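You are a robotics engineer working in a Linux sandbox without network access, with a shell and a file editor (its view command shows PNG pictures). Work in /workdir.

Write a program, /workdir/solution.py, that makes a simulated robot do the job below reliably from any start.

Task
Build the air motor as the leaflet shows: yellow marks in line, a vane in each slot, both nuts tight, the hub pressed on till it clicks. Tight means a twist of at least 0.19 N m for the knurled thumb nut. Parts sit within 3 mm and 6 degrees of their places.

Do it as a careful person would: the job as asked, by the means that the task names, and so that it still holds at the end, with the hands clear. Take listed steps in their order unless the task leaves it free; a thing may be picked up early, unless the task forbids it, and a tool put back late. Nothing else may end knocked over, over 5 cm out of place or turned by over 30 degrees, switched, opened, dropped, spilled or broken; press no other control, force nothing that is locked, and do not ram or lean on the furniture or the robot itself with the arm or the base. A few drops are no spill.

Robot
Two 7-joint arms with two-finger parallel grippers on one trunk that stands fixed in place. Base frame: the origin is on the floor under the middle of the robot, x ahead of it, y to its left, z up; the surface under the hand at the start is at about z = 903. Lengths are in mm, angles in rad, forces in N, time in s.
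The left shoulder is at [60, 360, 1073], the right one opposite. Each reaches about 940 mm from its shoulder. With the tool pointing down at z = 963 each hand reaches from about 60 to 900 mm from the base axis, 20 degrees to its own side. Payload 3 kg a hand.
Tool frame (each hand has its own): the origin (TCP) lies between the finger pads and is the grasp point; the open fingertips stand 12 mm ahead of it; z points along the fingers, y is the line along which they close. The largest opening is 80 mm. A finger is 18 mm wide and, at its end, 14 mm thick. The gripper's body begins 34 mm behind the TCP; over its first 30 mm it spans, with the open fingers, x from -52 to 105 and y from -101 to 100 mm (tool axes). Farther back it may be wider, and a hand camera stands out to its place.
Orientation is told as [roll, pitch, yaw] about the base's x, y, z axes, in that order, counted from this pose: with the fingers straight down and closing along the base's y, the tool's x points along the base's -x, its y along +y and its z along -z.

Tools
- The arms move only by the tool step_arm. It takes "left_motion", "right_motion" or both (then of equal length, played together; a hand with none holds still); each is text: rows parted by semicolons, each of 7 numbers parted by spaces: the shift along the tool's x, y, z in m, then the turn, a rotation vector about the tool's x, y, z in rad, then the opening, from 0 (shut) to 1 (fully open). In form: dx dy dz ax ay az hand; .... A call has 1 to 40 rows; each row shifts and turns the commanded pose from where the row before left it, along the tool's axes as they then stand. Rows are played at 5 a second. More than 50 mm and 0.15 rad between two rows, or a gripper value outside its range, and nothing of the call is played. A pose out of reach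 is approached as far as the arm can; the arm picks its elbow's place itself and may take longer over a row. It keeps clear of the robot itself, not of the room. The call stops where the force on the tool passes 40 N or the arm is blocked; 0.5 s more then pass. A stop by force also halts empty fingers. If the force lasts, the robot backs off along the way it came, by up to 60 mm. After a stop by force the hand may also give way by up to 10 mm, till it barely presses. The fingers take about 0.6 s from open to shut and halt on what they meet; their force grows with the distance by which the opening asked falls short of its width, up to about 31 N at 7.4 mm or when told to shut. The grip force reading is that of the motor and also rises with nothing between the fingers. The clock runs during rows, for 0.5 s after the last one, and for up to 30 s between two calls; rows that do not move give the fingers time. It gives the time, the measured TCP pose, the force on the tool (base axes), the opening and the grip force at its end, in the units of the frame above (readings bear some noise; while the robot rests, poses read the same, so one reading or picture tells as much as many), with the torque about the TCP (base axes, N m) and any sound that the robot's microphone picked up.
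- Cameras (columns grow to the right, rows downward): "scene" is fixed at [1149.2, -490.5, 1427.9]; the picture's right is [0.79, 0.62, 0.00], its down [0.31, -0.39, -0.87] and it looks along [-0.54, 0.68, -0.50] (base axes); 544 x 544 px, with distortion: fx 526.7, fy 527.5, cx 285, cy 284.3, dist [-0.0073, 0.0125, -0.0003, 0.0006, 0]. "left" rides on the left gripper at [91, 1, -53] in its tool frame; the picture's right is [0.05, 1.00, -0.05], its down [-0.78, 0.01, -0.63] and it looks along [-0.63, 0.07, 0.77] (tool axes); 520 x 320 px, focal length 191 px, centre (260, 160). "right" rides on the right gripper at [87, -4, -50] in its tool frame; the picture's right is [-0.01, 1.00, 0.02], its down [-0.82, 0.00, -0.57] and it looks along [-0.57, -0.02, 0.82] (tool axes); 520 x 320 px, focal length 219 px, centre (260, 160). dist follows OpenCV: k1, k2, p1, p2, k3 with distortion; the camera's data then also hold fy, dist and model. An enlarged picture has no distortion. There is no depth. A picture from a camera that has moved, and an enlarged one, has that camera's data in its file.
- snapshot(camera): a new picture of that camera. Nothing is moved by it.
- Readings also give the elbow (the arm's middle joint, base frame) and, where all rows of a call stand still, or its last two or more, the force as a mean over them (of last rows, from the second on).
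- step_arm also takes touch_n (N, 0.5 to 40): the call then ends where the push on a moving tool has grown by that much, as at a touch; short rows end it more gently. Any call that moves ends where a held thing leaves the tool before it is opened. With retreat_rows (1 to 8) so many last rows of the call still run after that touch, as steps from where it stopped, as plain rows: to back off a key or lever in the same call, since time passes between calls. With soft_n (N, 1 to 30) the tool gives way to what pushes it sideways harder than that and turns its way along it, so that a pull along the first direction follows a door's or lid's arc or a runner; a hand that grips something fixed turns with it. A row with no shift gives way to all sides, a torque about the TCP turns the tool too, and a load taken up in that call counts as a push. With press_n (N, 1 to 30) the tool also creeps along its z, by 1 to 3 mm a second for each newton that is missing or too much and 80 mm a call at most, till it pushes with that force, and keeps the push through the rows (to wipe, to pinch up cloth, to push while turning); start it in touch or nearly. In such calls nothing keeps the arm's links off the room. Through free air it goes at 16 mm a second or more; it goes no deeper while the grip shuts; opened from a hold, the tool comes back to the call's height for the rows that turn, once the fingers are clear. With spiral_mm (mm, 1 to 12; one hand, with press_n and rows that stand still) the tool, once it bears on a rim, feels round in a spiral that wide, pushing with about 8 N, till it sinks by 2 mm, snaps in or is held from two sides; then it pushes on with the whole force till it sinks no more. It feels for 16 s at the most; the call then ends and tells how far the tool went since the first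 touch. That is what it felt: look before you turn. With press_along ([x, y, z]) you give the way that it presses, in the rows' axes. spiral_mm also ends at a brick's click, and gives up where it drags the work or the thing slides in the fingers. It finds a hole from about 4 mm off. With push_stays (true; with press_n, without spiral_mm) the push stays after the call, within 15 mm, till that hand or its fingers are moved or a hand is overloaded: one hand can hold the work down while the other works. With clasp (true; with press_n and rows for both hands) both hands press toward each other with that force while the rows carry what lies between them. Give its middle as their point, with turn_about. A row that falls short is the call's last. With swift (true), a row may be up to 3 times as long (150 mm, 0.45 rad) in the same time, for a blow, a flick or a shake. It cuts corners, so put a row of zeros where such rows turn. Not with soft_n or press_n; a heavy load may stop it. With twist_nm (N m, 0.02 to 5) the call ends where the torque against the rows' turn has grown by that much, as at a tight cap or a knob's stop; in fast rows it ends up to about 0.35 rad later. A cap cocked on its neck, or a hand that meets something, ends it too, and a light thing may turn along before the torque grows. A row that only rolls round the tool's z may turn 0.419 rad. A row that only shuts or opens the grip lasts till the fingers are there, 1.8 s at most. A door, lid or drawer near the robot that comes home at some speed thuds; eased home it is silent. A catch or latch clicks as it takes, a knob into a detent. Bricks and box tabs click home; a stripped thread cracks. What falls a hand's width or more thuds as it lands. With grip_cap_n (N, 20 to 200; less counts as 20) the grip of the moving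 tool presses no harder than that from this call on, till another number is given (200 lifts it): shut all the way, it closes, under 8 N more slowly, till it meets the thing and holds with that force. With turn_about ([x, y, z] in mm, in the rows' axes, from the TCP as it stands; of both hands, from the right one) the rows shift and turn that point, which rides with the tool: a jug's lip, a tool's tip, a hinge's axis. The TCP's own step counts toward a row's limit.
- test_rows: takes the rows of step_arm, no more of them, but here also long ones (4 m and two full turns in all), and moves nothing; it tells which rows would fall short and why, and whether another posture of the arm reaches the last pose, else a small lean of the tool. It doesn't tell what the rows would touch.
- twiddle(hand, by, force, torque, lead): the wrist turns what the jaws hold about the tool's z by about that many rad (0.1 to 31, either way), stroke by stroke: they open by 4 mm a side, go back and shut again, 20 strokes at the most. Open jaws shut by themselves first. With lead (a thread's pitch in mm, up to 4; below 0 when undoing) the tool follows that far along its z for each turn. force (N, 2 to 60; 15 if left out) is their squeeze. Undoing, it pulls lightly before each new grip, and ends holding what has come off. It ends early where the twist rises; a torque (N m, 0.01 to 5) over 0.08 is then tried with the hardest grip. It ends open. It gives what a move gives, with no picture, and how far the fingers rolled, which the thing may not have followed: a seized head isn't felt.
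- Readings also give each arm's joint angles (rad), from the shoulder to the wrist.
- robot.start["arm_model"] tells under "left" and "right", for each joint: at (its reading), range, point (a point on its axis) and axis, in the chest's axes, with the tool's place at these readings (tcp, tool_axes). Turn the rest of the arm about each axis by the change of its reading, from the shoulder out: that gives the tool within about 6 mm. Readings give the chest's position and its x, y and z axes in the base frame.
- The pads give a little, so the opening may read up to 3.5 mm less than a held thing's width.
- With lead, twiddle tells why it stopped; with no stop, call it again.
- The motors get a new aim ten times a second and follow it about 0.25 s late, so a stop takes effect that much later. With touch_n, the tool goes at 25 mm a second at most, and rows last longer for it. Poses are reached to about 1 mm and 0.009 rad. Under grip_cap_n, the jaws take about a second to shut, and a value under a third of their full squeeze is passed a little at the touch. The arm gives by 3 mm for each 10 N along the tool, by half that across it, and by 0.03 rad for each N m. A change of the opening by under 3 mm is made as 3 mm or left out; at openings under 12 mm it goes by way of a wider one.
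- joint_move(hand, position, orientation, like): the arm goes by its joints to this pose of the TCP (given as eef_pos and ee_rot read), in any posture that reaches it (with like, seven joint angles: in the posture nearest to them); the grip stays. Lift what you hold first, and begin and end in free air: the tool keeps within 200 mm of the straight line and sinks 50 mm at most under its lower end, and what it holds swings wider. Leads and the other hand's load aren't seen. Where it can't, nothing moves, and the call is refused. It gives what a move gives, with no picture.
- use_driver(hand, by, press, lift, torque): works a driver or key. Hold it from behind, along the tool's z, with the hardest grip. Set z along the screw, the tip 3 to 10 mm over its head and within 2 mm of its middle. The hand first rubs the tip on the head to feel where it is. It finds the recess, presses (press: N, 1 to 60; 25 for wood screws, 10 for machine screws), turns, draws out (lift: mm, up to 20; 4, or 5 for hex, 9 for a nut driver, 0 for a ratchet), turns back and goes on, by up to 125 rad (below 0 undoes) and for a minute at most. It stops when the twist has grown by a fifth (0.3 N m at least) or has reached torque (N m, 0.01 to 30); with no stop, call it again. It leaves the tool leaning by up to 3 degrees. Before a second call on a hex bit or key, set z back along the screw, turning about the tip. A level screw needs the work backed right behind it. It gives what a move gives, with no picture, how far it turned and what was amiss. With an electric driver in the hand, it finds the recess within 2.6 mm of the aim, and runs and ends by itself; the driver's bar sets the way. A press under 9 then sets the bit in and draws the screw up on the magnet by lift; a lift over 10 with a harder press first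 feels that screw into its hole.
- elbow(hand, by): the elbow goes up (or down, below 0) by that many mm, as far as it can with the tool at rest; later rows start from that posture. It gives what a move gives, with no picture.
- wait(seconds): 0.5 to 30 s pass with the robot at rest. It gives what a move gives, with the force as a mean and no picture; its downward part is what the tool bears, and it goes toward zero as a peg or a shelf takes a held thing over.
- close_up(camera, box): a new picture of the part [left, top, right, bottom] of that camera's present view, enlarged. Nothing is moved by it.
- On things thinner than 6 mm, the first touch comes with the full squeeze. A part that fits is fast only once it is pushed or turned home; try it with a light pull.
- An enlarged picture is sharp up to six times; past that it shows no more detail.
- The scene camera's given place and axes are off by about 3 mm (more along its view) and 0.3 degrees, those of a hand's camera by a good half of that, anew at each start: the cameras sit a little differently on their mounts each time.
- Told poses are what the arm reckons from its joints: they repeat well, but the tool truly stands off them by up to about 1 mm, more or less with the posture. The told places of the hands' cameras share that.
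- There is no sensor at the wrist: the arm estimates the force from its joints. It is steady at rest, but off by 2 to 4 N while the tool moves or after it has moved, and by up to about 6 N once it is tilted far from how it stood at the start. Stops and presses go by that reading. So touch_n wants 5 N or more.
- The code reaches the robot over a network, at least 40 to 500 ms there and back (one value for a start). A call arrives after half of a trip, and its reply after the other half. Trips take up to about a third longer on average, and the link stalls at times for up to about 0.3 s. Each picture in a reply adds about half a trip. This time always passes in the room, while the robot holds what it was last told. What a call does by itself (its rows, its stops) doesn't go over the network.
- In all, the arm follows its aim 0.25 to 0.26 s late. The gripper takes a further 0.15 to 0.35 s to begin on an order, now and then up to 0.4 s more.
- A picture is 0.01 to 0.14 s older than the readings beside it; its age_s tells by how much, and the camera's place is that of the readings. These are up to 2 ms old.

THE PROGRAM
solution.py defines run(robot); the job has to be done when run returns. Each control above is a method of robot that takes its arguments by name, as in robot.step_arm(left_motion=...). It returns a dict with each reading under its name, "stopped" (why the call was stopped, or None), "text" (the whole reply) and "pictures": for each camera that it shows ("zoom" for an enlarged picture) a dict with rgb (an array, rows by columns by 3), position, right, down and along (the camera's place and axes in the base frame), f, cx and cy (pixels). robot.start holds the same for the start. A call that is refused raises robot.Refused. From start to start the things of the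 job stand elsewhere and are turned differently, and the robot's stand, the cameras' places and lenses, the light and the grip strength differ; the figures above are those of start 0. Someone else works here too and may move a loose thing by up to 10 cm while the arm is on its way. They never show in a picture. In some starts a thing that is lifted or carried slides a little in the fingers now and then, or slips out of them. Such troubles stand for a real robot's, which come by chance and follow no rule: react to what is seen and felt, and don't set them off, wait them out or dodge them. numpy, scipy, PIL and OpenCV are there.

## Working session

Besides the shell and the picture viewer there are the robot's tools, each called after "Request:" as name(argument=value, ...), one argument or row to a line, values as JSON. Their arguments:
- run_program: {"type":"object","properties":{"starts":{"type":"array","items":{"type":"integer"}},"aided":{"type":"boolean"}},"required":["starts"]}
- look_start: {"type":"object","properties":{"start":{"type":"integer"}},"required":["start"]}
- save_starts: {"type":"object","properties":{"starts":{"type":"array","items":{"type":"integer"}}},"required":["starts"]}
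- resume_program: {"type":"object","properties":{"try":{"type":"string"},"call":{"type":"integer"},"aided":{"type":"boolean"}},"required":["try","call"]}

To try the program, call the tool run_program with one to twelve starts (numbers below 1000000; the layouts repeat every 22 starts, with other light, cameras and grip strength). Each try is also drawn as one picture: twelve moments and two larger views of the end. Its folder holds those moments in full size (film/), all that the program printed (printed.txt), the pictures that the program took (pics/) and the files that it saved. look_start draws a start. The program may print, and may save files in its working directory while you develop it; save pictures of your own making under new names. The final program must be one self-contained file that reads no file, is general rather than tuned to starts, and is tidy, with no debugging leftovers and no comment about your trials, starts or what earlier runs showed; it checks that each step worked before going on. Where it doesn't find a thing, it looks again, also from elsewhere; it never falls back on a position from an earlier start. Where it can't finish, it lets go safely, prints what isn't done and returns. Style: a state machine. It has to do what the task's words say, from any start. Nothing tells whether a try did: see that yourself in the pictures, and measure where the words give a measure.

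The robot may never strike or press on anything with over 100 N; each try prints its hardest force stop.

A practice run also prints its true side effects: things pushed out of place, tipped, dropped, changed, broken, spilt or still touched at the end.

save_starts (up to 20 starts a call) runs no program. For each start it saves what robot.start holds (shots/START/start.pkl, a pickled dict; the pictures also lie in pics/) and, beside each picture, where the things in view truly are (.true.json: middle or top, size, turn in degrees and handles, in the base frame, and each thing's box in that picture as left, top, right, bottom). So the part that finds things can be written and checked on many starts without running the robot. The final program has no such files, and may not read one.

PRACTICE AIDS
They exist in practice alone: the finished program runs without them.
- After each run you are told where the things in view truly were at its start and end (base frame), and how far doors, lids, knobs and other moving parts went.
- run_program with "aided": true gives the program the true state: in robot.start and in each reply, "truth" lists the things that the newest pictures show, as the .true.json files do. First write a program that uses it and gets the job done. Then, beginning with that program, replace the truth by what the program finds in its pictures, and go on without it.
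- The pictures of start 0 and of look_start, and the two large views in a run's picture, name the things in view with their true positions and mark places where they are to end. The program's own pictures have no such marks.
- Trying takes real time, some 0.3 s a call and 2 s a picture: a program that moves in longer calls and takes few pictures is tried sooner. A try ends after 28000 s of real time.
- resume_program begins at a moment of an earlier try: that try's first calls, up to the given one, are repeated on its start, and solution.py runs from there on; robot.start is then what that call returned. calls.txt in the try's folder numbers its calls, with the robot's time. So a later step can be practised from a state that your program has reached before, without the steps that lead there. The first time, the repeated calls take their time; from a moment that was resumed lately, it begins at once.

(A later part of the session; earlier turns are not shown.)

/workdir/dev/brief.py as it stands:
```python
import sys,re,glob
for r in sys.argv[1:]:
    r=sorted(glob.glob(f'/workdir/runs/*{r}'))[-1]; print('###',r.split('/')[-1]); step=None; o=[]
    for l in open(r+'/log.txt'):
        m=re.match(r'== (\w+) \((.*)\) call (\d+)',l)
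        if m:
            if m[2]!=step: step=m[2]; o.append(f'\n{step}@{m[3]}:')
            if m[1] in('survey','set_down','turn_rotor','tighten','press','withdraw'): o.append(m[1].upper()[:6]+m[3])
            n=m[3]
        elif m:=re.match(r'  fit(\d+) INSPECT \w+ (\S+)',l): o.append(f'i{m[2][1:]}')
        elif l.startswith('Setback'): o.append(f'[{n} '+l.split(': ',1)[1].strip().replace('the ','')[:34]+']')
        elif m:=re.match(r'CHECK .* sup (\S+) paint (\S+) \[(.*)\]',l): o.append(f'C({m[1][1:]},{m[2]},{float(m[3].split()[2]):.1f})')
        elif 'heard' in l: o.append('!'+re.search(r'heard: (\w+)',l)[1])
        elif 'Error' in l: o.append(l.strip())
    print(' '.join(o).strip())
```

Request:
run_program(
  starts=[2268,2269,2270,2273,2276,2277,2280,2282,2285,2286,2288,2301],
)

```text
start 2268: the program ran to its end; ended at 1430 s after 566 calls; force stops 1, the hardest at 42 N; side effects: none; picture: runs/037_start2268/film.png
truly, at the start (base frame, mm): ball bearing middle [610.0, 107.0, 927.0], turned -90.0 degrees; ball bearing middle [610.0, 172.0, 927.0], turned -90.0 degrees; slotted rotor middle [866.0, -65.0, 924.0], turned 88.0 degrees; red motor cylinder middle [797.0, 180.0, 936.0], turned 12.0 degrees; rotor vane middle [596.0, 42.0, 935.0], turned 103.0 degrees; rotor vane middle [601.0, 0.0, 935.0], turned 100.0 degrees; rotor vane middle [624.0, -18.0, 935.0], turned 90.0 degrees; rotor vane middle [601.0, -85.0, 935.0], turned 85.0 degrees; motor end plate middle [738.0, -199.0, 930.0], turned -90.0 degrees; knurled thumb nut middle [590.0, -157.0, 924.0], turned -6.0 degrees; knurled thumb nut middle [673.0, -293.0, 913.0], turned -118.0 degrees; orange drive hub middle [590.0, -264.0, 927.0], turned -6.0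 degrees; motor leaflet middle [675.0, 490.0, 1038.0], turned -88.0 degrees; vice jaw middle [552.0, -456.0, 974.0], slid to 0.0 (shut 0.0, open 80.0); vice screw bar middle [477.0, -456.0, 951.0], turned to 0.0 degrees (shut 0.0, open 200.0); pipe plug middle [878.0, 212.0, 911.0], turned -100.0 degrees
truly, at the end (base frame, mm): ball bearing middle [715.0, -16.0, 993.0], turned -113.0 degrees; slotted rotor middle [715.0, -16.0, 977.0], turned -92.0 degrees; red motor cylinder middle [715.0, -16.0, 966.0], turned -90.0 degrees; motor end plate middle [715.0, -16.0, 991.0], turned -90.0 degrees; knurled thumb nut middle [715.0, -54.0, 1004.0], turned -140.0 degrees; knurled thumb nut middle [715.0, 22.0, 1004.0], turned 149.0 degrees; orange drive hub middle [715.0, -16.0, 1015.0], turned -20.0 degrees; vice screw bar middle [477.0, -456.0, 951.0], turned to 0.0 degrees (shut 0.0, open 200.0); vice jaw middle [552.0, -456.0, 974.0], slid to 0.0 (shut 0.0, open 80.0); motor leaflet middle [675.0, 490.0, 1038.0], turned -88.0 degrees
truly, parts that move: vice jaw slides from 0 (shut) to 80 (open) mm: 0 at the start, 0 to 0 on the way, 0 at the end; vice screw bar turns from 0 (shut) to 200 (open) degrees: 0 at the start, 0 to 0 on the way, 0 at the end
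todo 0 calls 566 cpu 303 MB 616

start 2269: the program ran to its end; ended at 412 s after 154 calls; force stops 1, the hardest at 41 N; side effects: none; picture: runs/037_start2269/film.png
truly, at the start (base frame, mm): ball bearing middle [662.0, 247.0, 919.0], turned -78.0 degrees; ball bearing middle [648.0, 312.0, 919.0], turned -78.0 degrees; slotted rotor middle [702.0, 354.0, 946.0], turned -46.0 degrees; red motor cylinder middle [811.0, 350.0, 928.0], turned -166.0 degrees; rotor vane middle [664.0, 208.0, 927.0], turned 119.0 degrees; rotor vane middle [675.0, 169.0, 927.0], turned 102.0 degrees; rotor vane middle [705.0, 106.0, 927.0], turned 95.0 degrees; rotor vane middle [683.0, 67.0, 927.0], turned 86.0 degrees; motor end plate middle [852.0, -40.0, 922.0], turned 101.0 degrees; knurled thumb nut middle [666.0, 118.0, 916.0], turned -50.0 degrees; knurled thumb nut middle [749.0, -102.0, 916.0], turned 71.0 degrees; orange drive hub middle [895.0, 15.0, 919.0], turned -22.0 degrees; vice jaw middle [716.0, -316.0, 966.0], slid to 0.0 (shut 0.0, open 80.0); vice screw bar middle [642.0, -331.0, 943.0], turned to 0.0 degrees (shut 0.0, open 200.0); motor leaflet middle [644.0, 621.0, 1030.0], turned -79.0 degrees; motor kit board middle [760.0, 142.0, 908.0], turned -78.0 degrees
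truly, at the end (base frame, mm): ball bearing middle [788.0, 148.0, 935.0], turned -67.0 degrees; ball bearing middle [649.0, 312.0, 919.0], turned -78.0 degrees; slotted rotor middle [788.0, 148.0, 969.0], turned -88.0 degrees; red motor cylinder middle [812.0, 350.0, 928.0], turned -166.0 degrees; rotor vane middle [664.0, 208.0, 927.0], turned 119.0 degrees; rotor vane middle [675.0, 169.0, 927.0], turned 102.0 degrees; rotor vane middle [706.0, 106.0, 927.0], turned 95.0 degrees; rotor vane middle [683.0, 67.0, 927.0], turned 86.0 degrees; motor end plate middle [852.0, -40.0, 922.0], turned 101.0 degrees; knurled thumb nut middle [666.0, 118.0, 916.0], turned -50.0 degrees; knurled thumb nut middle [749.0, -102.0, 916.0], turned 71.0 degrees; orange drive hub middle [897.0, 16.0, 919.0], turned 34.0 degrees; motor leaflet middle [644.0, 621.0, 1030.0], turned -79.0 degrees; vice screw bar middle [642.0, -331.0, 943.0], turned to 0.0 degrees (shut 0.0, open 200.0)
truly, parts that move: vice jaw slides from 0 (shut) to 80 (open) mm: 0 at the start, 0 to 0 on the way, 0 at the end; vice screw bar turns from 0 (shut) to 200 (open) degrees: 0 at the start, 0 to 0 on the way, 0 at the end
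todo 10 calls 154 cpu 241 MB 273

start 2270: the program ran to its end; ended at 1037 s after 370 calls; force stops 0; side effects: none; picture: runs/037_start2270/film.png
truly, at the start (base frame, mm): ball bearing middle [666.0, 119.0, 915.0], turned 119.0 degrees; ball bearing middle [667.0, 187.0, 915.0], turned -91.0 degrees; slotted rotor middle [646.0, -193.0, 943.0], turned 76.0 degrees; red motor cylinder middle [806.0, 173.0, 924.0], turned 163.0 degrees; rotor vane middle [671.0, 34.0, 923.0], turned 89.0 degrees; rotor vane middle [648.0, 5.0, 923.0], turned 92.0 degrees; rotor vane middle [648.0, -26.0, 923.0], turned 96.0 degrees; rotor vane middle [676.0, -94.0, 923.0], turned 93.0 degrees; motor end plate middle [804.0, -179.0, 917.0], turned 69.0 degrees; knurled thumb nut middle [663.0, -271.0, 912.0], turned -10.0 degrees; knurled thumb nut middle [603.0, -105.0, 903.0], turned 84.0 degrees; orange drive hub middle [786.0, -270.0, 915.0], turned 41.0 degrees; vice jaw middle [604.0, -448.0, 961.0], slid to 0.0 (shut 0.0, open 80.0); motor leaflet middle [742.0, 509.0, 1025.0], turned -94.0 degrees; vice screw bar middle [529.0, -447.0, 938.0], turned to 0.0 degrees (shut 0.0, open 200.0); air motor base middle [772.0, -10.0, 953.0], turned -91.0 degrees
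truly, at the end (base frame, mm): ball bearing middle [773.0, -10.0, 932.0], turned 119.0 degrees; ball bearing middle [667.0, 187.0, 915.0], turned -91.0 degrees; slotted rotor middle [773.0, -10.0, 967.0], turned 10.0 degrees; red motor cylinder middle [773.0, -9.0, 955.0], turned -91.0 degrees; rotor vane middle [775.0, -24.0, 955.0], turned -80.0 degrees; rotor vane middle [786.0, -7.0, 955.0], turned 10.0 degrees; rotor vane middle [663.0, -212.0, 923.0], turned -1.0 degrees; rotor vane middle [663.0, -170.0, 923.0], turned -2.0 degrees; motor end plate middle [804.0, -179.0, 917.0], turned 69.0 degrees; knurled thumb nut middle [663.0, -270.0, 912.0], turned -10.0 degrees; knurled thumb nut middle [603.0, -105.0, 903.0], turned 84.0 degrees; orange drive hub middle [788.0, -271.0, 915.0], turned -44.0 degrees; vice screw bar middle [529.0, -447.0, 938.0], turned to 0.0 degrees (shut 0.0, open 200.0); vice jaw middle [604.0, -448.0, 961.0], slid to 0.0 (shut 0.0, open 80.0)
truly, parts that move: vice jaw slides from 0 (shut) to 80 (open) mm: 0 at the start, 0 to 0 on the way, 0 at the end; vice screw bar turns from 0 (shut) to 200 (open) degrees: 0 at the start, 0 to 0 on the way, 0 at the end
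todo 7 calls 370 cpu 244 MB 284

start 2273: the program ran to its end; ended at 1196 s after 493 calls; force stops 0; side effects: none; picture: runs/037_start2273/film.png
truly, at the start (base frame, mm): ball bearing middle [657.0, -56.0, 916.0], turned -93.0 degrees; ball bearing middle [661.0, 11.0, 916.0], turned -93.0 degrees; slotted rotor middle [767.0, -48.0, 943.0], turned 76.0 degrees; red motor cylinder middle [813.0, 64.0, 924.0], turned -5.0 degrees; rotor vane middle [645.0, -103.0, 924.0], turned 71.0 degrees; rotor vane middle [631.0, -146.0, 924.0], turned 68.0 degrees; rotor vane middle [636.0, -193.0, 924.0], turned 73.0 degrees; rotor vane middle [625.0, -263.0, 924.0], turned 89.0 degrees; motor end plate middle [783.0, -362.0, 919.0], turned -108.0 degrees; knurled thumb nut middle [841.0, -435.0, 902.0], turned 15.0 degrees; knurled thumb nut middle [855.0, -216.0, 905.0], turned 89.0 degrees; orange drive hub middle [619.0, -430.0, 916.0], turned 108.0 degrees; motor leaflet middle [725.0, 332.0, 1027.0], turned -92.0 degrees; vice screw bar middle [491.0, -611.0, 940.0], turned to 0.0 degrees (shut 0.0, open 200.0); vice jaw middle [566.0, -615.0, 963.0], slid to 0.0 (shut 0.0, open 80.0)
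truly, at the end (base frame, mm): ball bearing middle [756.0, -185.0, 932.0], turned 172.0 degrees; ball bearing middle [756.0, -185.0, 982.0], turned -118.0 degrees; slotted rotor middle [756.0, -186.0, 966.0], turned 178.0 degrees; red motor cylinder middle [756.0, -186.0, 955.0], turned -93.0 degrees; rotor vane middle [755.0, -201.0, 954.0], turned -90.0 degrees; rotor vane middle [743.0, -185.0, 954.0], turned 179.0 degrees; rotor vane middle [756.0, -172.0, 954.0], turned 89.0 degrees; rotor vane middle [772.0, -186.0, 954.0], turned -3.0 degrees; motor end plate middle [756.0, -186.0, 980.0], turned -93.0 degrees; knurled thumb nut middle [758.0, -147.0, 994.0], turned -18.0 degrees; knurled thumb nut middle [753.0, -223.0, 994.0], turned -160.0 degrees; orange drive hub middle [756.0, -186.0, 1005.0], turned -83.0 degrees; vice screw bar middle [491.0, -611.0, 940.0], turned to 0.0 degrees (shut 0.0, open 200.0); vice jaw middle [566.0, -615.0, 963.0], slid to 0.0 (shut 0.0, open 80.0)
truly, parts that move: vice screw bar turns from 0 (shut) to 200 (open) degrees: 0 at the start, 0 to 0 on the way, 0 at the end; vice jaw slides from 0 (shut) to 80 (open) mm: 0 at the start, 0 to 0 on the way, 0 at the end
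todo 0 calls 493 cpu 269 MB 614

start 2276: the program ran to its end; ended at 1890 s after 630 calls; force stops 0; side effects: none; picture: runs/037_start2276/film.png
truly, at the start (base frame, mm): ball bearing middle [608.0, 8.0, 914.0], turned -89.0 degrees; ball bearing middle [606.0, 76.0, 914.0], turned -168.0 degrees; slotted rotor middle [611.0, 143.0, 941.0], turned 73.0 degrees; red motor cylinder middle [733.0, 110.0, 922.0], turned -86.0 degrees; rotor vane middle [585.0, -55.0, 922.0], turned 83.0 degrees; rotor vane middle [600.0, -76.0, 922.0], turned -92.0 degrees; rotor vane middle [585.0, -145.0, 922.0], turned 81.0 degrees; rotor vane middle [599.0, -195.0, 922.0], turned 88.0 degrees; motor end plate middle [745.0, -301.0, 917.0], turned -61.0 degrees; knurled thumb nut middle [651.0, -258.0, 911.0], turned -156.0 degrees; knurled thumb nut middle [719.0, -364.0, 911.0], turned -13.0 degrees; orange drive hub middle [843.0, -265.0, 902.0], turned -118.0 degrees; motor leaflet middle [643.0, 421.0, 1024.0], turned -90.0 degrees; vice jaw middle [564.0, -558.0, 960.0], slid to 0.0 (shut 0.0, open 80.0); vice screw bar middle [489.0, -560.0, 938.0], turned to 0.0 degrees (shut 0.0, open 200.0); air motor base middle [717.0, -114.0, 951.0], turned -89.0 degrees
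truly, at the end (base frame, mm): ball bearing middle [718.0, -114.0, 981.0], turned 175.0 degrees; slotted rotor middle [718.0, -114.0, 965.0], turned -90.0 degrees; red motor cylinder middle [717.0, -114.0, 953.0], turned -89.0 degrees; motor end plate middle [717.0, -114.0, 978.0], turned 91.0 degrees; knurled thumb nut middle [718.0, -152.0, 992.0], turned 30.0 degrees; knurled thumb nut middle [717.0, -75.0, 992.0], turned -174.0 degrees; orange drive hub middle [718.0, -114.0, 1003.0], turned 101.0 degrees; vice screw bar middle [489.0, -560.0, 938.0], turned to 0.0 degrees (shut 0.0, open 200.0); vice jaw middle [564.0, -558.0, 960.0], slid to 0.0 (shut 0.0, open 80.0); motor leaflet middle [643.0, 421.0, 1024.0], turned -90.0 degrees
truly, parts that move: vice jaw slides from 0 (shut) to 80 (open) mm: 0 at the start, 0 to 0 on the way, 0 at the end; vice screw bar turns from 0 (shut) to 200 (open) degrees: 0 at the start, 0 to 0 on the way, 0 at the end
todo 0 calls 630 cpu 464 MB 616

start 2277: the program ran to its end; ended at 1630 s after 635 calls; force stops 0; side effects: none; picture: runs/037_start2277/film.png
truly, at the start (base frame, mm): ball bearing middle [591.0, 196.0, 924.0], turned -86.0 degrees; ball bearing middle [586.0, 265.0, 924.0], turned 100.0 degrees; slotted rotor middle [559.0, 114.0, 952.0], turned 139.0 degrees; red motor cylinder middle [670.0, 303.0, 933.0], turned 10.0 degrees; rotor vane middle [577.0, 157.0, 932.0], turned 94.0 degrees; rotor vane middle [609.0, 81.0, 932.0], turned 84.0 degrees; rotor vane middle [593.0, 29.0, 932.0], turned 80.0 degrees; rotor vane middle [612.0, -19.0, 932.0], turned 105.0 degrees; motor end plate middle [747.0, -114.0, 927.0], turned -86.0 degrees; knurled thumb nut middle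 [553.0, -139.0, 912.0], turned 101.0 degrees; knurled thumb nut middle [688.0, -148.0, 921.0], turned -79.0 degrees; orange drive hub middle [608.0, -200.0, 924.0], turned 2.0 degrees; motor kit board middle [679.0, 74.0, 912.0], turned -86.0 degrees; air motor base middle [709.0, 76.0, 962.0], turned -86.0 degrees; vice jaw middle [576.0, -375.0, 970.0], slid to 0.0 (shut 0.0, open 80.0); vice screw bar middle [501.0, -380.0, 947.0], turned to 0.0 degrees (shut 0.0, open 200.0)
truly, at the end (base frame, mm): ball bearing middle [710.0, 76.0, 993.0], turned 110.0 degrees; slotted rotor middle [710.0, 76.0, 976.0], turned -87.0 degrees; red motor cylinder middle [709.0, 76.0, 964.0], turned -86.0 degrees; rotor vane middle [726.0, 77.0, 964.0], turned -177.0 degrees; motor end plate middle [710.0, 76.0, 990.0], turned -86.0 degrees; knurled thumb nut middle [707.0, 115.0, 1005.0], turned 163.0 degrees; knurled thumb nut middle [712.0, 36.0, 1005.0], turned 133.0 degrees; orange drive hub middle [710.0, 76.0, 1016.0], turned -136.0 degrees; vice screw bar middle [501.0, -380.0, 947.0], turned to 0.0 degrees (shut 0.0, open 200.0); vice jaw middle [576.0, -375.0, 970.0], slid to 0.0 (shut 0.0, open 80.0); motor leaflet middle [629.0, 609.0, 1034.0], turned -86.0 degrees
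truly, parts that move: vice jaw slides from 0 (shut) to 80 (open) mm: 0 at the start, 0 to 0 on the way, 0 at the end; vice screw bar turns from 0 (shut) to 200 (open) degrees: 0 at the start, 0 to 0 on the way, 0 at the end
todo 0 calls 635 cpu 342 MB 616

start 2280: the program ran to its end; ended at 1535 s after 539 calls; force stops 1, the hardest at 41 N; side effects: none; picture: runs/037_start2280/film.png
truly, at the start (base frame, mm): ball bearing middle [560.0, 206.0, 926.0], turned -81.0 degrees; ball bearing middle [549.0, 272.0, 926.0], turned -81.0 degrees; slotted rotor middle [511.0, 319.0, 954.0], turned -19.0 degrees; red motor cylinder middle [678.0, 352.0, 935.0], turned -122.0 degrees; rotor vane middle [560.0, 143.0, 935.0], turned 95.0 degrees; rotor vane middle [585.0, 121.0, 935.0], turned 110.0 degrees; rotor vane middle [556.0, 61.0, 935.0], turned 90.0 degrees; rotor vane middle [572.0, 16.0, 935.0], turned 108.0 degrees; motor end plate middle [746.0, -65.0, 930.0], turned 85.0 degrees; knurled thumb nut middle [541.0, -52.0, 915.0], turned -78.0 degrees; knurled thumb nut middle [522.0, 137.0, 914.0], turned 173.0 degrees; orange drive hub middle [613.0, -133.0, 926.0], turned 38.0 degrees; motor leaflet middle [545.0, 621.0, 1037.0], turned -84.0 degrees; pipe plug middle [766.0, 360.0, 910.0], turned -67.0 degrees; pipe plug middle [776.0, 403.0, 910.0], turned -83.0 degrees; vice jaw middle [592.0, -360.0, 973.0], slid to 0.0 (shut 0.0, open 80.0)
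truly, at the end (base frame, mm): ball bearing middle [684.0, 101.0, 943.0], turned -120.0 degrees; ball bearing middle [683.0, 101.0, 993.0], turned -95.0 degrees; slotted rotor middle [683.0, 101.0, 977.0], turned 9.0 degrees; red motor cylinder middle [683.0, 101.0, 965.0], turned -81.0 degrees; rotor vane middle [670.0, 99.0, 965.0], turned 11.0 degrees; rotor vane middle [681.0, 114.0, 965.0], turned 100.0 degrees; rotor vane middle [686.0, 86.0, 965.0], turned 101.0 degrees; rotor vane middle [698.0, 104.0, 965.0], turned -171.0 degrees; motor end plate middle [683.0, 101.0, 991.0], turned 99.0 degrees; knurled thumb nut middle [689.0, 63.0, 1005.0], turned 55.0 degrees; knurled thumb nut middle [677.0, 139.0, 1005.0], turned -137.0 degrees; orange drive hub middle [683.0, 101.0, 1015.0], turned -90.0 degrees; vice screw bar middle [518.0, -372.0, 950.0], turned to 0.0 degrees (shut 0.0, open 200.0); motor leaflet middle [545.0, 621.0, 1037.0], turned -84.0 degrees; vice jaw middle [592.0, -360.0, 973.0], slid to 0.0 (shut 0.0, open 80.0)
truly, parts that move: vice jaw slides from 0 (shut) to 80 (open) mm: 0 at the start, 0 to 0 on the way, 0 at the end; vice screw bar turns from 0 (shut) to 200 (open) degrees: 0 at the start, 0 to 0 on the way, 0 at the end
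todo 0 calls 539 cpu 250 MB 615

start 2282: the program ran to its end; ended at 1962 s after 671 calls; force stops 1, the hardest at 40 N; side effects: none; picture: runs/037_start2282/film.png
truly, at the start (base frame, mm): ball bearing middle [683.0, -26.0, 930.0], turned -27.0 degrees; ball bearing middle [687.0, 42.0, 930.0], turned -93.0 degrees; slotted rotor middle [938.0, 21.0, 927.0], turned -94.0 degrees; red motor cylinder middle [790.0, 57.0, 939.0], turned -118.0 degrees; rotor vane middle [652.0, -84.0, 938.0], turned 98.0 degrees; rotor vane middle [669.0, -114.0, 938.0], turned 90.0 degrees; rotor vane middle [661.0, -158.0, 938.0], turned 70.0 degrees; rotor vane middle [654.0, -222.0, 938.0], turned 73.0 degrees; motor end plate middle [797.0, -368.0, 932.0], turned 93.0 degrees; knurled thumb nut middle [806.0, -264.0, 927.0], turned -75.0 degrees; knurled thumb nut middle [763.0, -439.0, 916.0], turned -102.0 degrees; orange drive hub middle [913.0, -160.0, 918.0], turned -130.0 degrees; motor leaflet middle [762.0, 398.0, 1040.0], turned -92.0 degrees; motor kit board middle [753.0, -155.0, 919.0], turned -93.0 degrees; air motor base middle [782.0, -157.0, 967.0], turned -93.0 degrees; vice jaw middle [592.0, -587.0, 977.0], slid to 0.0 (shut 0.0, open 80.0)
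truly, at the end (base frame, mm): ball bearing middle [783.0, -157.0, 997.0], turned -109.0 degrees; red motor cylinder middle [783.0, -157.0, 970.0], turned -93.0 degrees; motor end plate middle [783.0, -157.0, 995.0], turned 87.0 degrees; knurled thumb nut middle [781.0, -195.0, 1009.0], turned 169.0 degrees; knurled thumb nut middle [785.0, -118.0, 1009.0], turned 38.0 degrees; orange drive hub middle [783.0, -157.0, 1020.0], turned 86.0 degrees; vice screw bar middle [517.0, -582.0, 954.0], turned to 0.0 degrees (shut 0.0, open 200.0); vice jaw middle [592.0, -587.0, 977.0], slid to 0.0 (shut 0.0, open 80.0)
truly, parts that move: vice jaw slides from 0 (shut) to 80 (open) mm: 0 at the start, 0 to 0 on the way, 0 at the end; vice screw bar turns from 0 (shut) to 200 (open) degrees: 0 at the start, 0 to 0 on the way, 0 at the end
todo 0 calls 671 cpu 428 MB 617

start 2285: the program ran to its end; ended at 1410 s after 571 calls; force stops 0; side effects: none; picture: runs/037_start2285/film.png
truly, at the start (base frame, mm): ball bearing middle [604.0, 227.0, 925.0], turned -30.0 degrees; ball bearing middle [591.0, 294.0, 925.0], turned -79.0 degrees; slotted rotor middle [741.0, 258.0, 952.0], turned -33.0 degrees; red motor cylinder middle [760.0, 353.0, 933.0], turned -107.0 degrees; rotor vane middle [602.0, 150.0, 933.0], turned 97.0 degrees; rotor vane middle [626.0, 142.0, 933.0], turned 90.0 degrees; rotor vane middle [614.0, 78.0, 933.0], turned 105.0 degrees; rotor vane middle [623.0, 21.0, 933.0], turned 92.0 degrees; motor end plate middle [800.0, -57.0, 928.0], turned 141.0 degrees; knurled thumb nut middle [711.0, -9.0, 922.0], turned -138.0 degrees; knurled thumb nut middle [826.0, -132.0, 922.0], turned 42.0 degrees; orange drive hub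 middle [820.0, 91.0, 925.0], turned -155.0 degrees; vice jaw middle [653.0, -341.0, 971.0], slid to 0.0 (shut 0.0, open 80.0); vice screw bar middle [579.0, -355.0, 948.0], turned to 0.0 degrees (shut 0.0, open 200.0); air motor base middle [733.0, 122.0, 962.0], turned -79.0 degrees; motor kit board middle [704.0, 117.0, 913.0], turned -79.0 degrees
truly, at the end (base frame, mm): ball bearing middle [733.0, 121.0, 941.0], turned -41.0 degrees; ball bearing middle [733.0, 121.0, 993.0], turned -67.0 degrees; slotted rotor middle [733.0, 121.0, 976.0], turned -171.0 degrees; red motor cylinder middle [733.0, 121.0, 965.0], turned -79.0 degrees; rotor vane middle [750.0, 124.0, 964.0], turned 9.0 degrees; rotor vane middle [735.0, 108.0, 964.0], turned 99.0 degrees; rotor vane middle [720.0, 119.0, 964.0], turned 8.0 degrees; rotor vane middle [731.0, 137.0, 964.0], turned -83.0 degrees; motor end plate middle [733.0, 121.0, 991.0], turned 101.0 degrees; knurled thumb nut middle [740.0, 83.0, 1005.0], turned 112.0 degrees; knurled thumb nut middle [726.0, 160.0, 1005.0], turned 2.0 degrees; orange drive hub middle [733.0, 121.0, 1016.0], turned -170.0 degrees; vice screw bar middle [579.0, -355.0, 948.0], turned to 0.0 degrees (shut 0.0, open 200.0); motor leaflet middle [602.0, 648.0, 1035.0], turned -79.0 degrees; vice jaw middle [653.0, -341.0, 971.0], slid to 0.0 (shut 0.0, open 80.0)
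truly, parts that move: vice jaw slides from 0 (shut) to 80 (open) mm: 0 at the start, 0 to 0 on the way, 0 at the end; vice screw bar turns from 0 (shut) to 200 (open) degrees: 0 at the start, 0 to 0 on the way, 0 at the end
todo 0 calls 571 cpu 277 MB 615

start 2286: the program ran to its end; ended at 1810 s after 729 calls; force stops 0; side effects: none; picture: runs/037_start2286/film.png
truly, at the start (base frame, mm): ball bearing middle [634.0, 168.0, 923.0], turned -116.0 degrees; ball bearing middle [627.0, 236.0, 923.0], turned -84.0 degrees; slotted rotor middle [625.0, -30.0, 951.0], turned 123.0 degrees; red motor cylinder middle [794.0, 267.0, 932.0], turned -99.0 degrees; rotor vane middle [656.0, 98.0, 931.0], turned 85.0 degrees; rotor vane middle [628.0, 55.0, 931.0], turned 107.0 degrees; rotor vane middle [659.0, 32.0, 931.0], turned 116.0 degrees; rotor vane middle [646.0, -43.0, 931.0], turned 105.0 degrees; motor end plate middle [799.0, -132.0, 926.0], turned -84.0 degrees; knurled thumb nut middle [714.0, -198.0, 920.0], turned 176.0 degrees; knurled thumb nut middle [676.0, -217.0, 920.0], turned 145.0 degrees; orange drive hub middle [685.0, -118.0, 923.0], turned -104.0 degrees; vice screw bar middle [565.0, -410.0, 947.0], turned to 0.0 degrees (shut 0.0, open 200.0); vice jaw middle [639.0, -402.0, 970.0], slid to 0.0 (shut 0.0, open 80.0); motor kit board middle [725.0, 50.0, 912.0], turned -84.0 degrees; air motor base middle [754.0, 54.0, 960.0], turned -84.0 degrees
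truly, at the end (base frame, mm): ball bearing middle [755.0, 54.0, 991.0], turned -87.0 degrees; slotted rotor middle [755.0, 54.0, 975.0], turned 5.0 degrees; red motor cylinder middle [755.0, 54.0, 963.0], turned -84.0 degrees; motor end plate middle [755.0, 54.0, 989.0], turned -84.0 degrees; knurled thumb nut middle [759.0, 15.0, 1003.0], turned 153.0 degrees; knurled thumb nut middle [751.0, 93.0, 1003.0], turned 119.0 degrees; orange drive hub middle [755.0, 54.0, 1014.0], turned 156.0 degrees; vice screw bar middle [565.0, -410.0, 947.0], turned to 0.0 degrees (shut 0.0, open 200.0); vice jaw middle [639.0, -402.0, 970.0], slid to 0.0 (shut 0.0, open 80.0); motor leaflet middle [639.0, 580.0, 1033.0], turned -86.0 degrees
truly, parts that move: vice screw bar turns from 0 (shut) to 200 (open) degrees: 0 at the start, 0 to 0 on the way, 0 at the end; vice jaw slides from 0 (shut) to 80 (open) mm: 0 at the start, 0 to 0 on the way, 0 at the end
todo 0 calls 729 cpu 384 MB 616

start 2288: the program ran to its end; ended at 1420 s after 548 calls; force stops 0; side effects: none; picture: runs/037_start2288/film.png
truly, at the start (base frame, mm): ball bearing middle [606.0, 150.0, 924.0], turned -91.0 degrees; ball bearing middle [607.0, 215.0, 924.0], turned -91.0 degrees; slotted rotor middle [853.0, 79.0, 922.0], turned 138.0 degrees; red motor cylinder middle [705.0, 268.0, 933.0], turned 13.0 degrees; rotor vane middle [597.0, 108.0, 932.0], turned 106.0 degrees; rotor vane middle [597.0, 68.0, 932.0], turned 82.0 degrees; rotor vane middle [618.0, 29.0, 932.0], turned 104.0 degrees; rotor vane middle [612.0, -17.0, 932.0], turned 84.0 degrees; motor end plate middle [737.0, -138.0, 926.0], turned -37.0 degrees; knurled thumb nut middle [572.0, 77.0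, 922.0], turned 76.0 degrees; knurled thumb nut middle [553.0, -21.0, 911.0], turned -24.0 degrees; orange drive hub middle [747.0, 180.0, 924.0], turned 39.0 degrees; motor leaflet middle [672.0, 584.0, 1036.0], turned -96.0 degrees; vice jaw middle [537.0, -410.0, 972.0], slid to 0.0 (shut 0.0, open 80.0); pipe plug middle [827.0, 305.0, 909.0], turned -115.0 degrees; pipe plug middle [832.0, 391.0, 909.0], turned -44.0 degrees
truly, at the end (base frame, mm): ball bearing middle [707.0, 28.0, 940.0], turned -161.0 degrees; ball bearing middle [707.0, 28.0, 989.0], turned -103.0 degrees; slotted rotor middle [706.0, 28.0, 974.0], turned -91.0 degrees; red motor cylinder middle [707.0, 28.0, 962.0], turned -91.0 degrees; rotor vane middle [694.0, 28.0, 962.0], turned -3.0 degrees; rotor vane middle [707.0, 43.0, 962.0], turned -93.0 degrees; rotor vane middle [706.0, 15.0, 962.0], turned 87.0 degrees; rotor vane middle [721.0, 28.0, 962.0], turned 179.0 degrees; motor end plate middle [706.0, 28.0, 987.0], turned 89.0 degrees; knurled thumb nut middle [707.0, 65.0, 1001.0], turned -17.0 degrees; knurled thumb nut middle [706.0, -9.0, 1001.0], turned -44.0 degrees; orange drive hub middle [706.0, 28.0, 1011.0], turned -91.0 degrees; vice jaw middle [537.0, -410.0, 972.0], slid to 0.0 (shut 0.0, open 80.0); vice screw bar middle [462.0, -409.0, 949.0], turned to 0.0 degrees (shut 0.0, open 200.0); motor leaflet middle [672.0, 584.0, 1036.0], turned -96.0 degrees
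truly, parts that move: vice jaw slides from 0 (shut) to 80 (open) mm: 0 at the start, 0 to 0 on the way, 0 at the end; vice screw bar turns from 0 (shut) to 200 (open) degrees: 0 at the start, 0 to 0 on the way, 0 at the end
todo 0 calls 548 cpu 320 MB 614

start 2301: the program ran to its end; ended at 1031 s after 372 calls; force stops 0; side effects: none; picture: runs/037_start2301/film.png
truly, at the start (base frame, mm): ball bearing middle [677.0, 143.0, 916.0], turned -81.0 degrees; ball bearing middle [667.0, 209.0, 916.0], turned -132.0 degrees; slotted rotor middle [843.0, 251.0, 943.0], turned -60.0 degrees; red motor cylinder middle [722.0, 275.0, 925.0], turned -161.0 degrees; rotor vane middle [698.0, 98.0, 924.0], turned 87.0 degrees; rotor vane middle [678.0, 36.0, 924.0], turned 111.0 degrees; rotor vane middle [710.0, 14.0, 924.0], turned 89.0 degrees; rotor vane middle [712.0, -20.0, 924.0], turned 89.0 degrees; motor end plate middle [855.0, -145.0, 919.0], turned 106.0 degrees; knurled thumb nut middle [803.0, 170.0, 913.0], turned -5.0 degrees; knurled thumb nut middle [732.0, -217.0, 913.0], turned -104.0 degrees; orange drive hub middle [652.0, -101.0, 905.0], turned -169.0 degrees; motor leaflet middle [682.0, 577.0, 1027.0], turned -78.0 degrees; vice jaw middle [703.0, -421.0, 963.0], slid to 0.0 (shut 0.0, open 80.0); vice screw bar middle [629.0, -433.0, 940.0], turned to 0.0 degrees (shut 0.0, open 200.0); motor kit board middle [770.0, 34.0, 905.0], turned -81.0 degrees
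truly, at the end (base frame, mm): ball bearing middle [798.0, 37.0, 932.0], turned -110.0 degrees; ball bearing middle [667.0, 208.0, 916.0], turned -132.0 degrees; slotted rotor middle [798.0, 37.0, 966.0], turned 170.0 degrees; red motor cylinder middle [798.0, 37.0, 955.0], turned -81.0 degrees; rotor vane middle [812.0, 35.0, 954.0], turned 170.0 degrees; rotor vane middle [707.0, 248.0, 924.0], turned -134.0 degrees; rotor vane middle [710.0, 14.0, 924.0], turned 89.0 degrees; rotor vane middle [796.0, 24.0, 954.0], turned -99.0 degrees; motor end plate middle [855.0, -146.0, 919.0], turned 106.0 degrees; knurled thumb nut middle [803.0, 169.0, 913.0], turned -5.0 degrees; knurled thumb nut middle [732.0, -218.0, 913.0], turned -104.0 degrees; orange drive hub middle [652.0, -101.0, 905.0], turned -169.0 degrees; vice screw bar middle [629.0, -433.0, 940.0], turned to 0.0 degrees (shut 0.0, open 200.0); motor leaflet middle [682.0, 577.0, 1027.0], turned -78.0 degrees; vice jaw middle [703.0, -421.0, 963.0], slid to 0.0 (shut 0.0, open 80.0)
truly, parts that move: vice jaw slides from 0 (shut) to 80 (open) mm: 0 at the start, 0 to 0 on the way, 0 at the end; vice screw bar turns from 0 (shut) to 200 (open) degrees: 0 at the start, 0 to 0 on the way, 0 at the end
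todo 7 calls 372 cpu 244 MB 283
```

```bash
cd /workdir && ls && cat dev/odd.sh && dev/odd.sh 2269 2270 2301 | cut -c1-220 | head -120
```

```text
__pycache__
dev
mk.sh
pics
runs
shots
solution.py
src
start0
tmp
#!/bin/bash
# odd.sh START.. : brief log without the routine steps
python3 /workdir/dev/brief.py "$@" | grep -vP "^(vane \d|rotor|cylinder|end plate|upper bearing|lower bearing|nut \d)@\d+: (SURVEY15 )?i\.[6789]\d (TURN_R\d+ |PRESS\d+ PRESS\d+ |SET_DO\d+ i\.[789]\d )?(TIGHTE\d+ )?C\([^)]*\) ?$|^done|^hub@\d+: i\.[6789]\d SET_DO\d+ i\.[789]\d PRESS\d+ !snap C\([^)]*\) ?$" | cut -c1-420
### 037_start2269
cylinder@109: i.89 [113 no hand can take part] i.91 [118 no hand can take part] i.89 [123 no hand can take part] i.89 [128 no hand can take part] i.89 [133 no hand can take part] i.90 [138 no hand can take part] i.88 [14
### 037_start2270
vane 3@198: i.94 TURN_R202 TURN_R208 [222 part did not go in] [233 part did not go in] SET_DO244 i.93 [259 part did not go in] [269 part did not go in] SET_DO280 i.94 [295 part did not go in] [305 part did not go in] SET
### 037_start2301
vane 2@173: i.77 TURN_R177 C(.43,0.78,2.8) PRESS200 C(.59,0.88,-0.4) 
vane 3@209: i.87 TURN_R213 [227 part did not go in] [237 part did not go in] SET_DO247 i.88 [262 part did not go in] [272 part did not go in] SET_DO283 i.82 [298 part did not go in] [308 part did not go in] SET_DO318 i.7
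```

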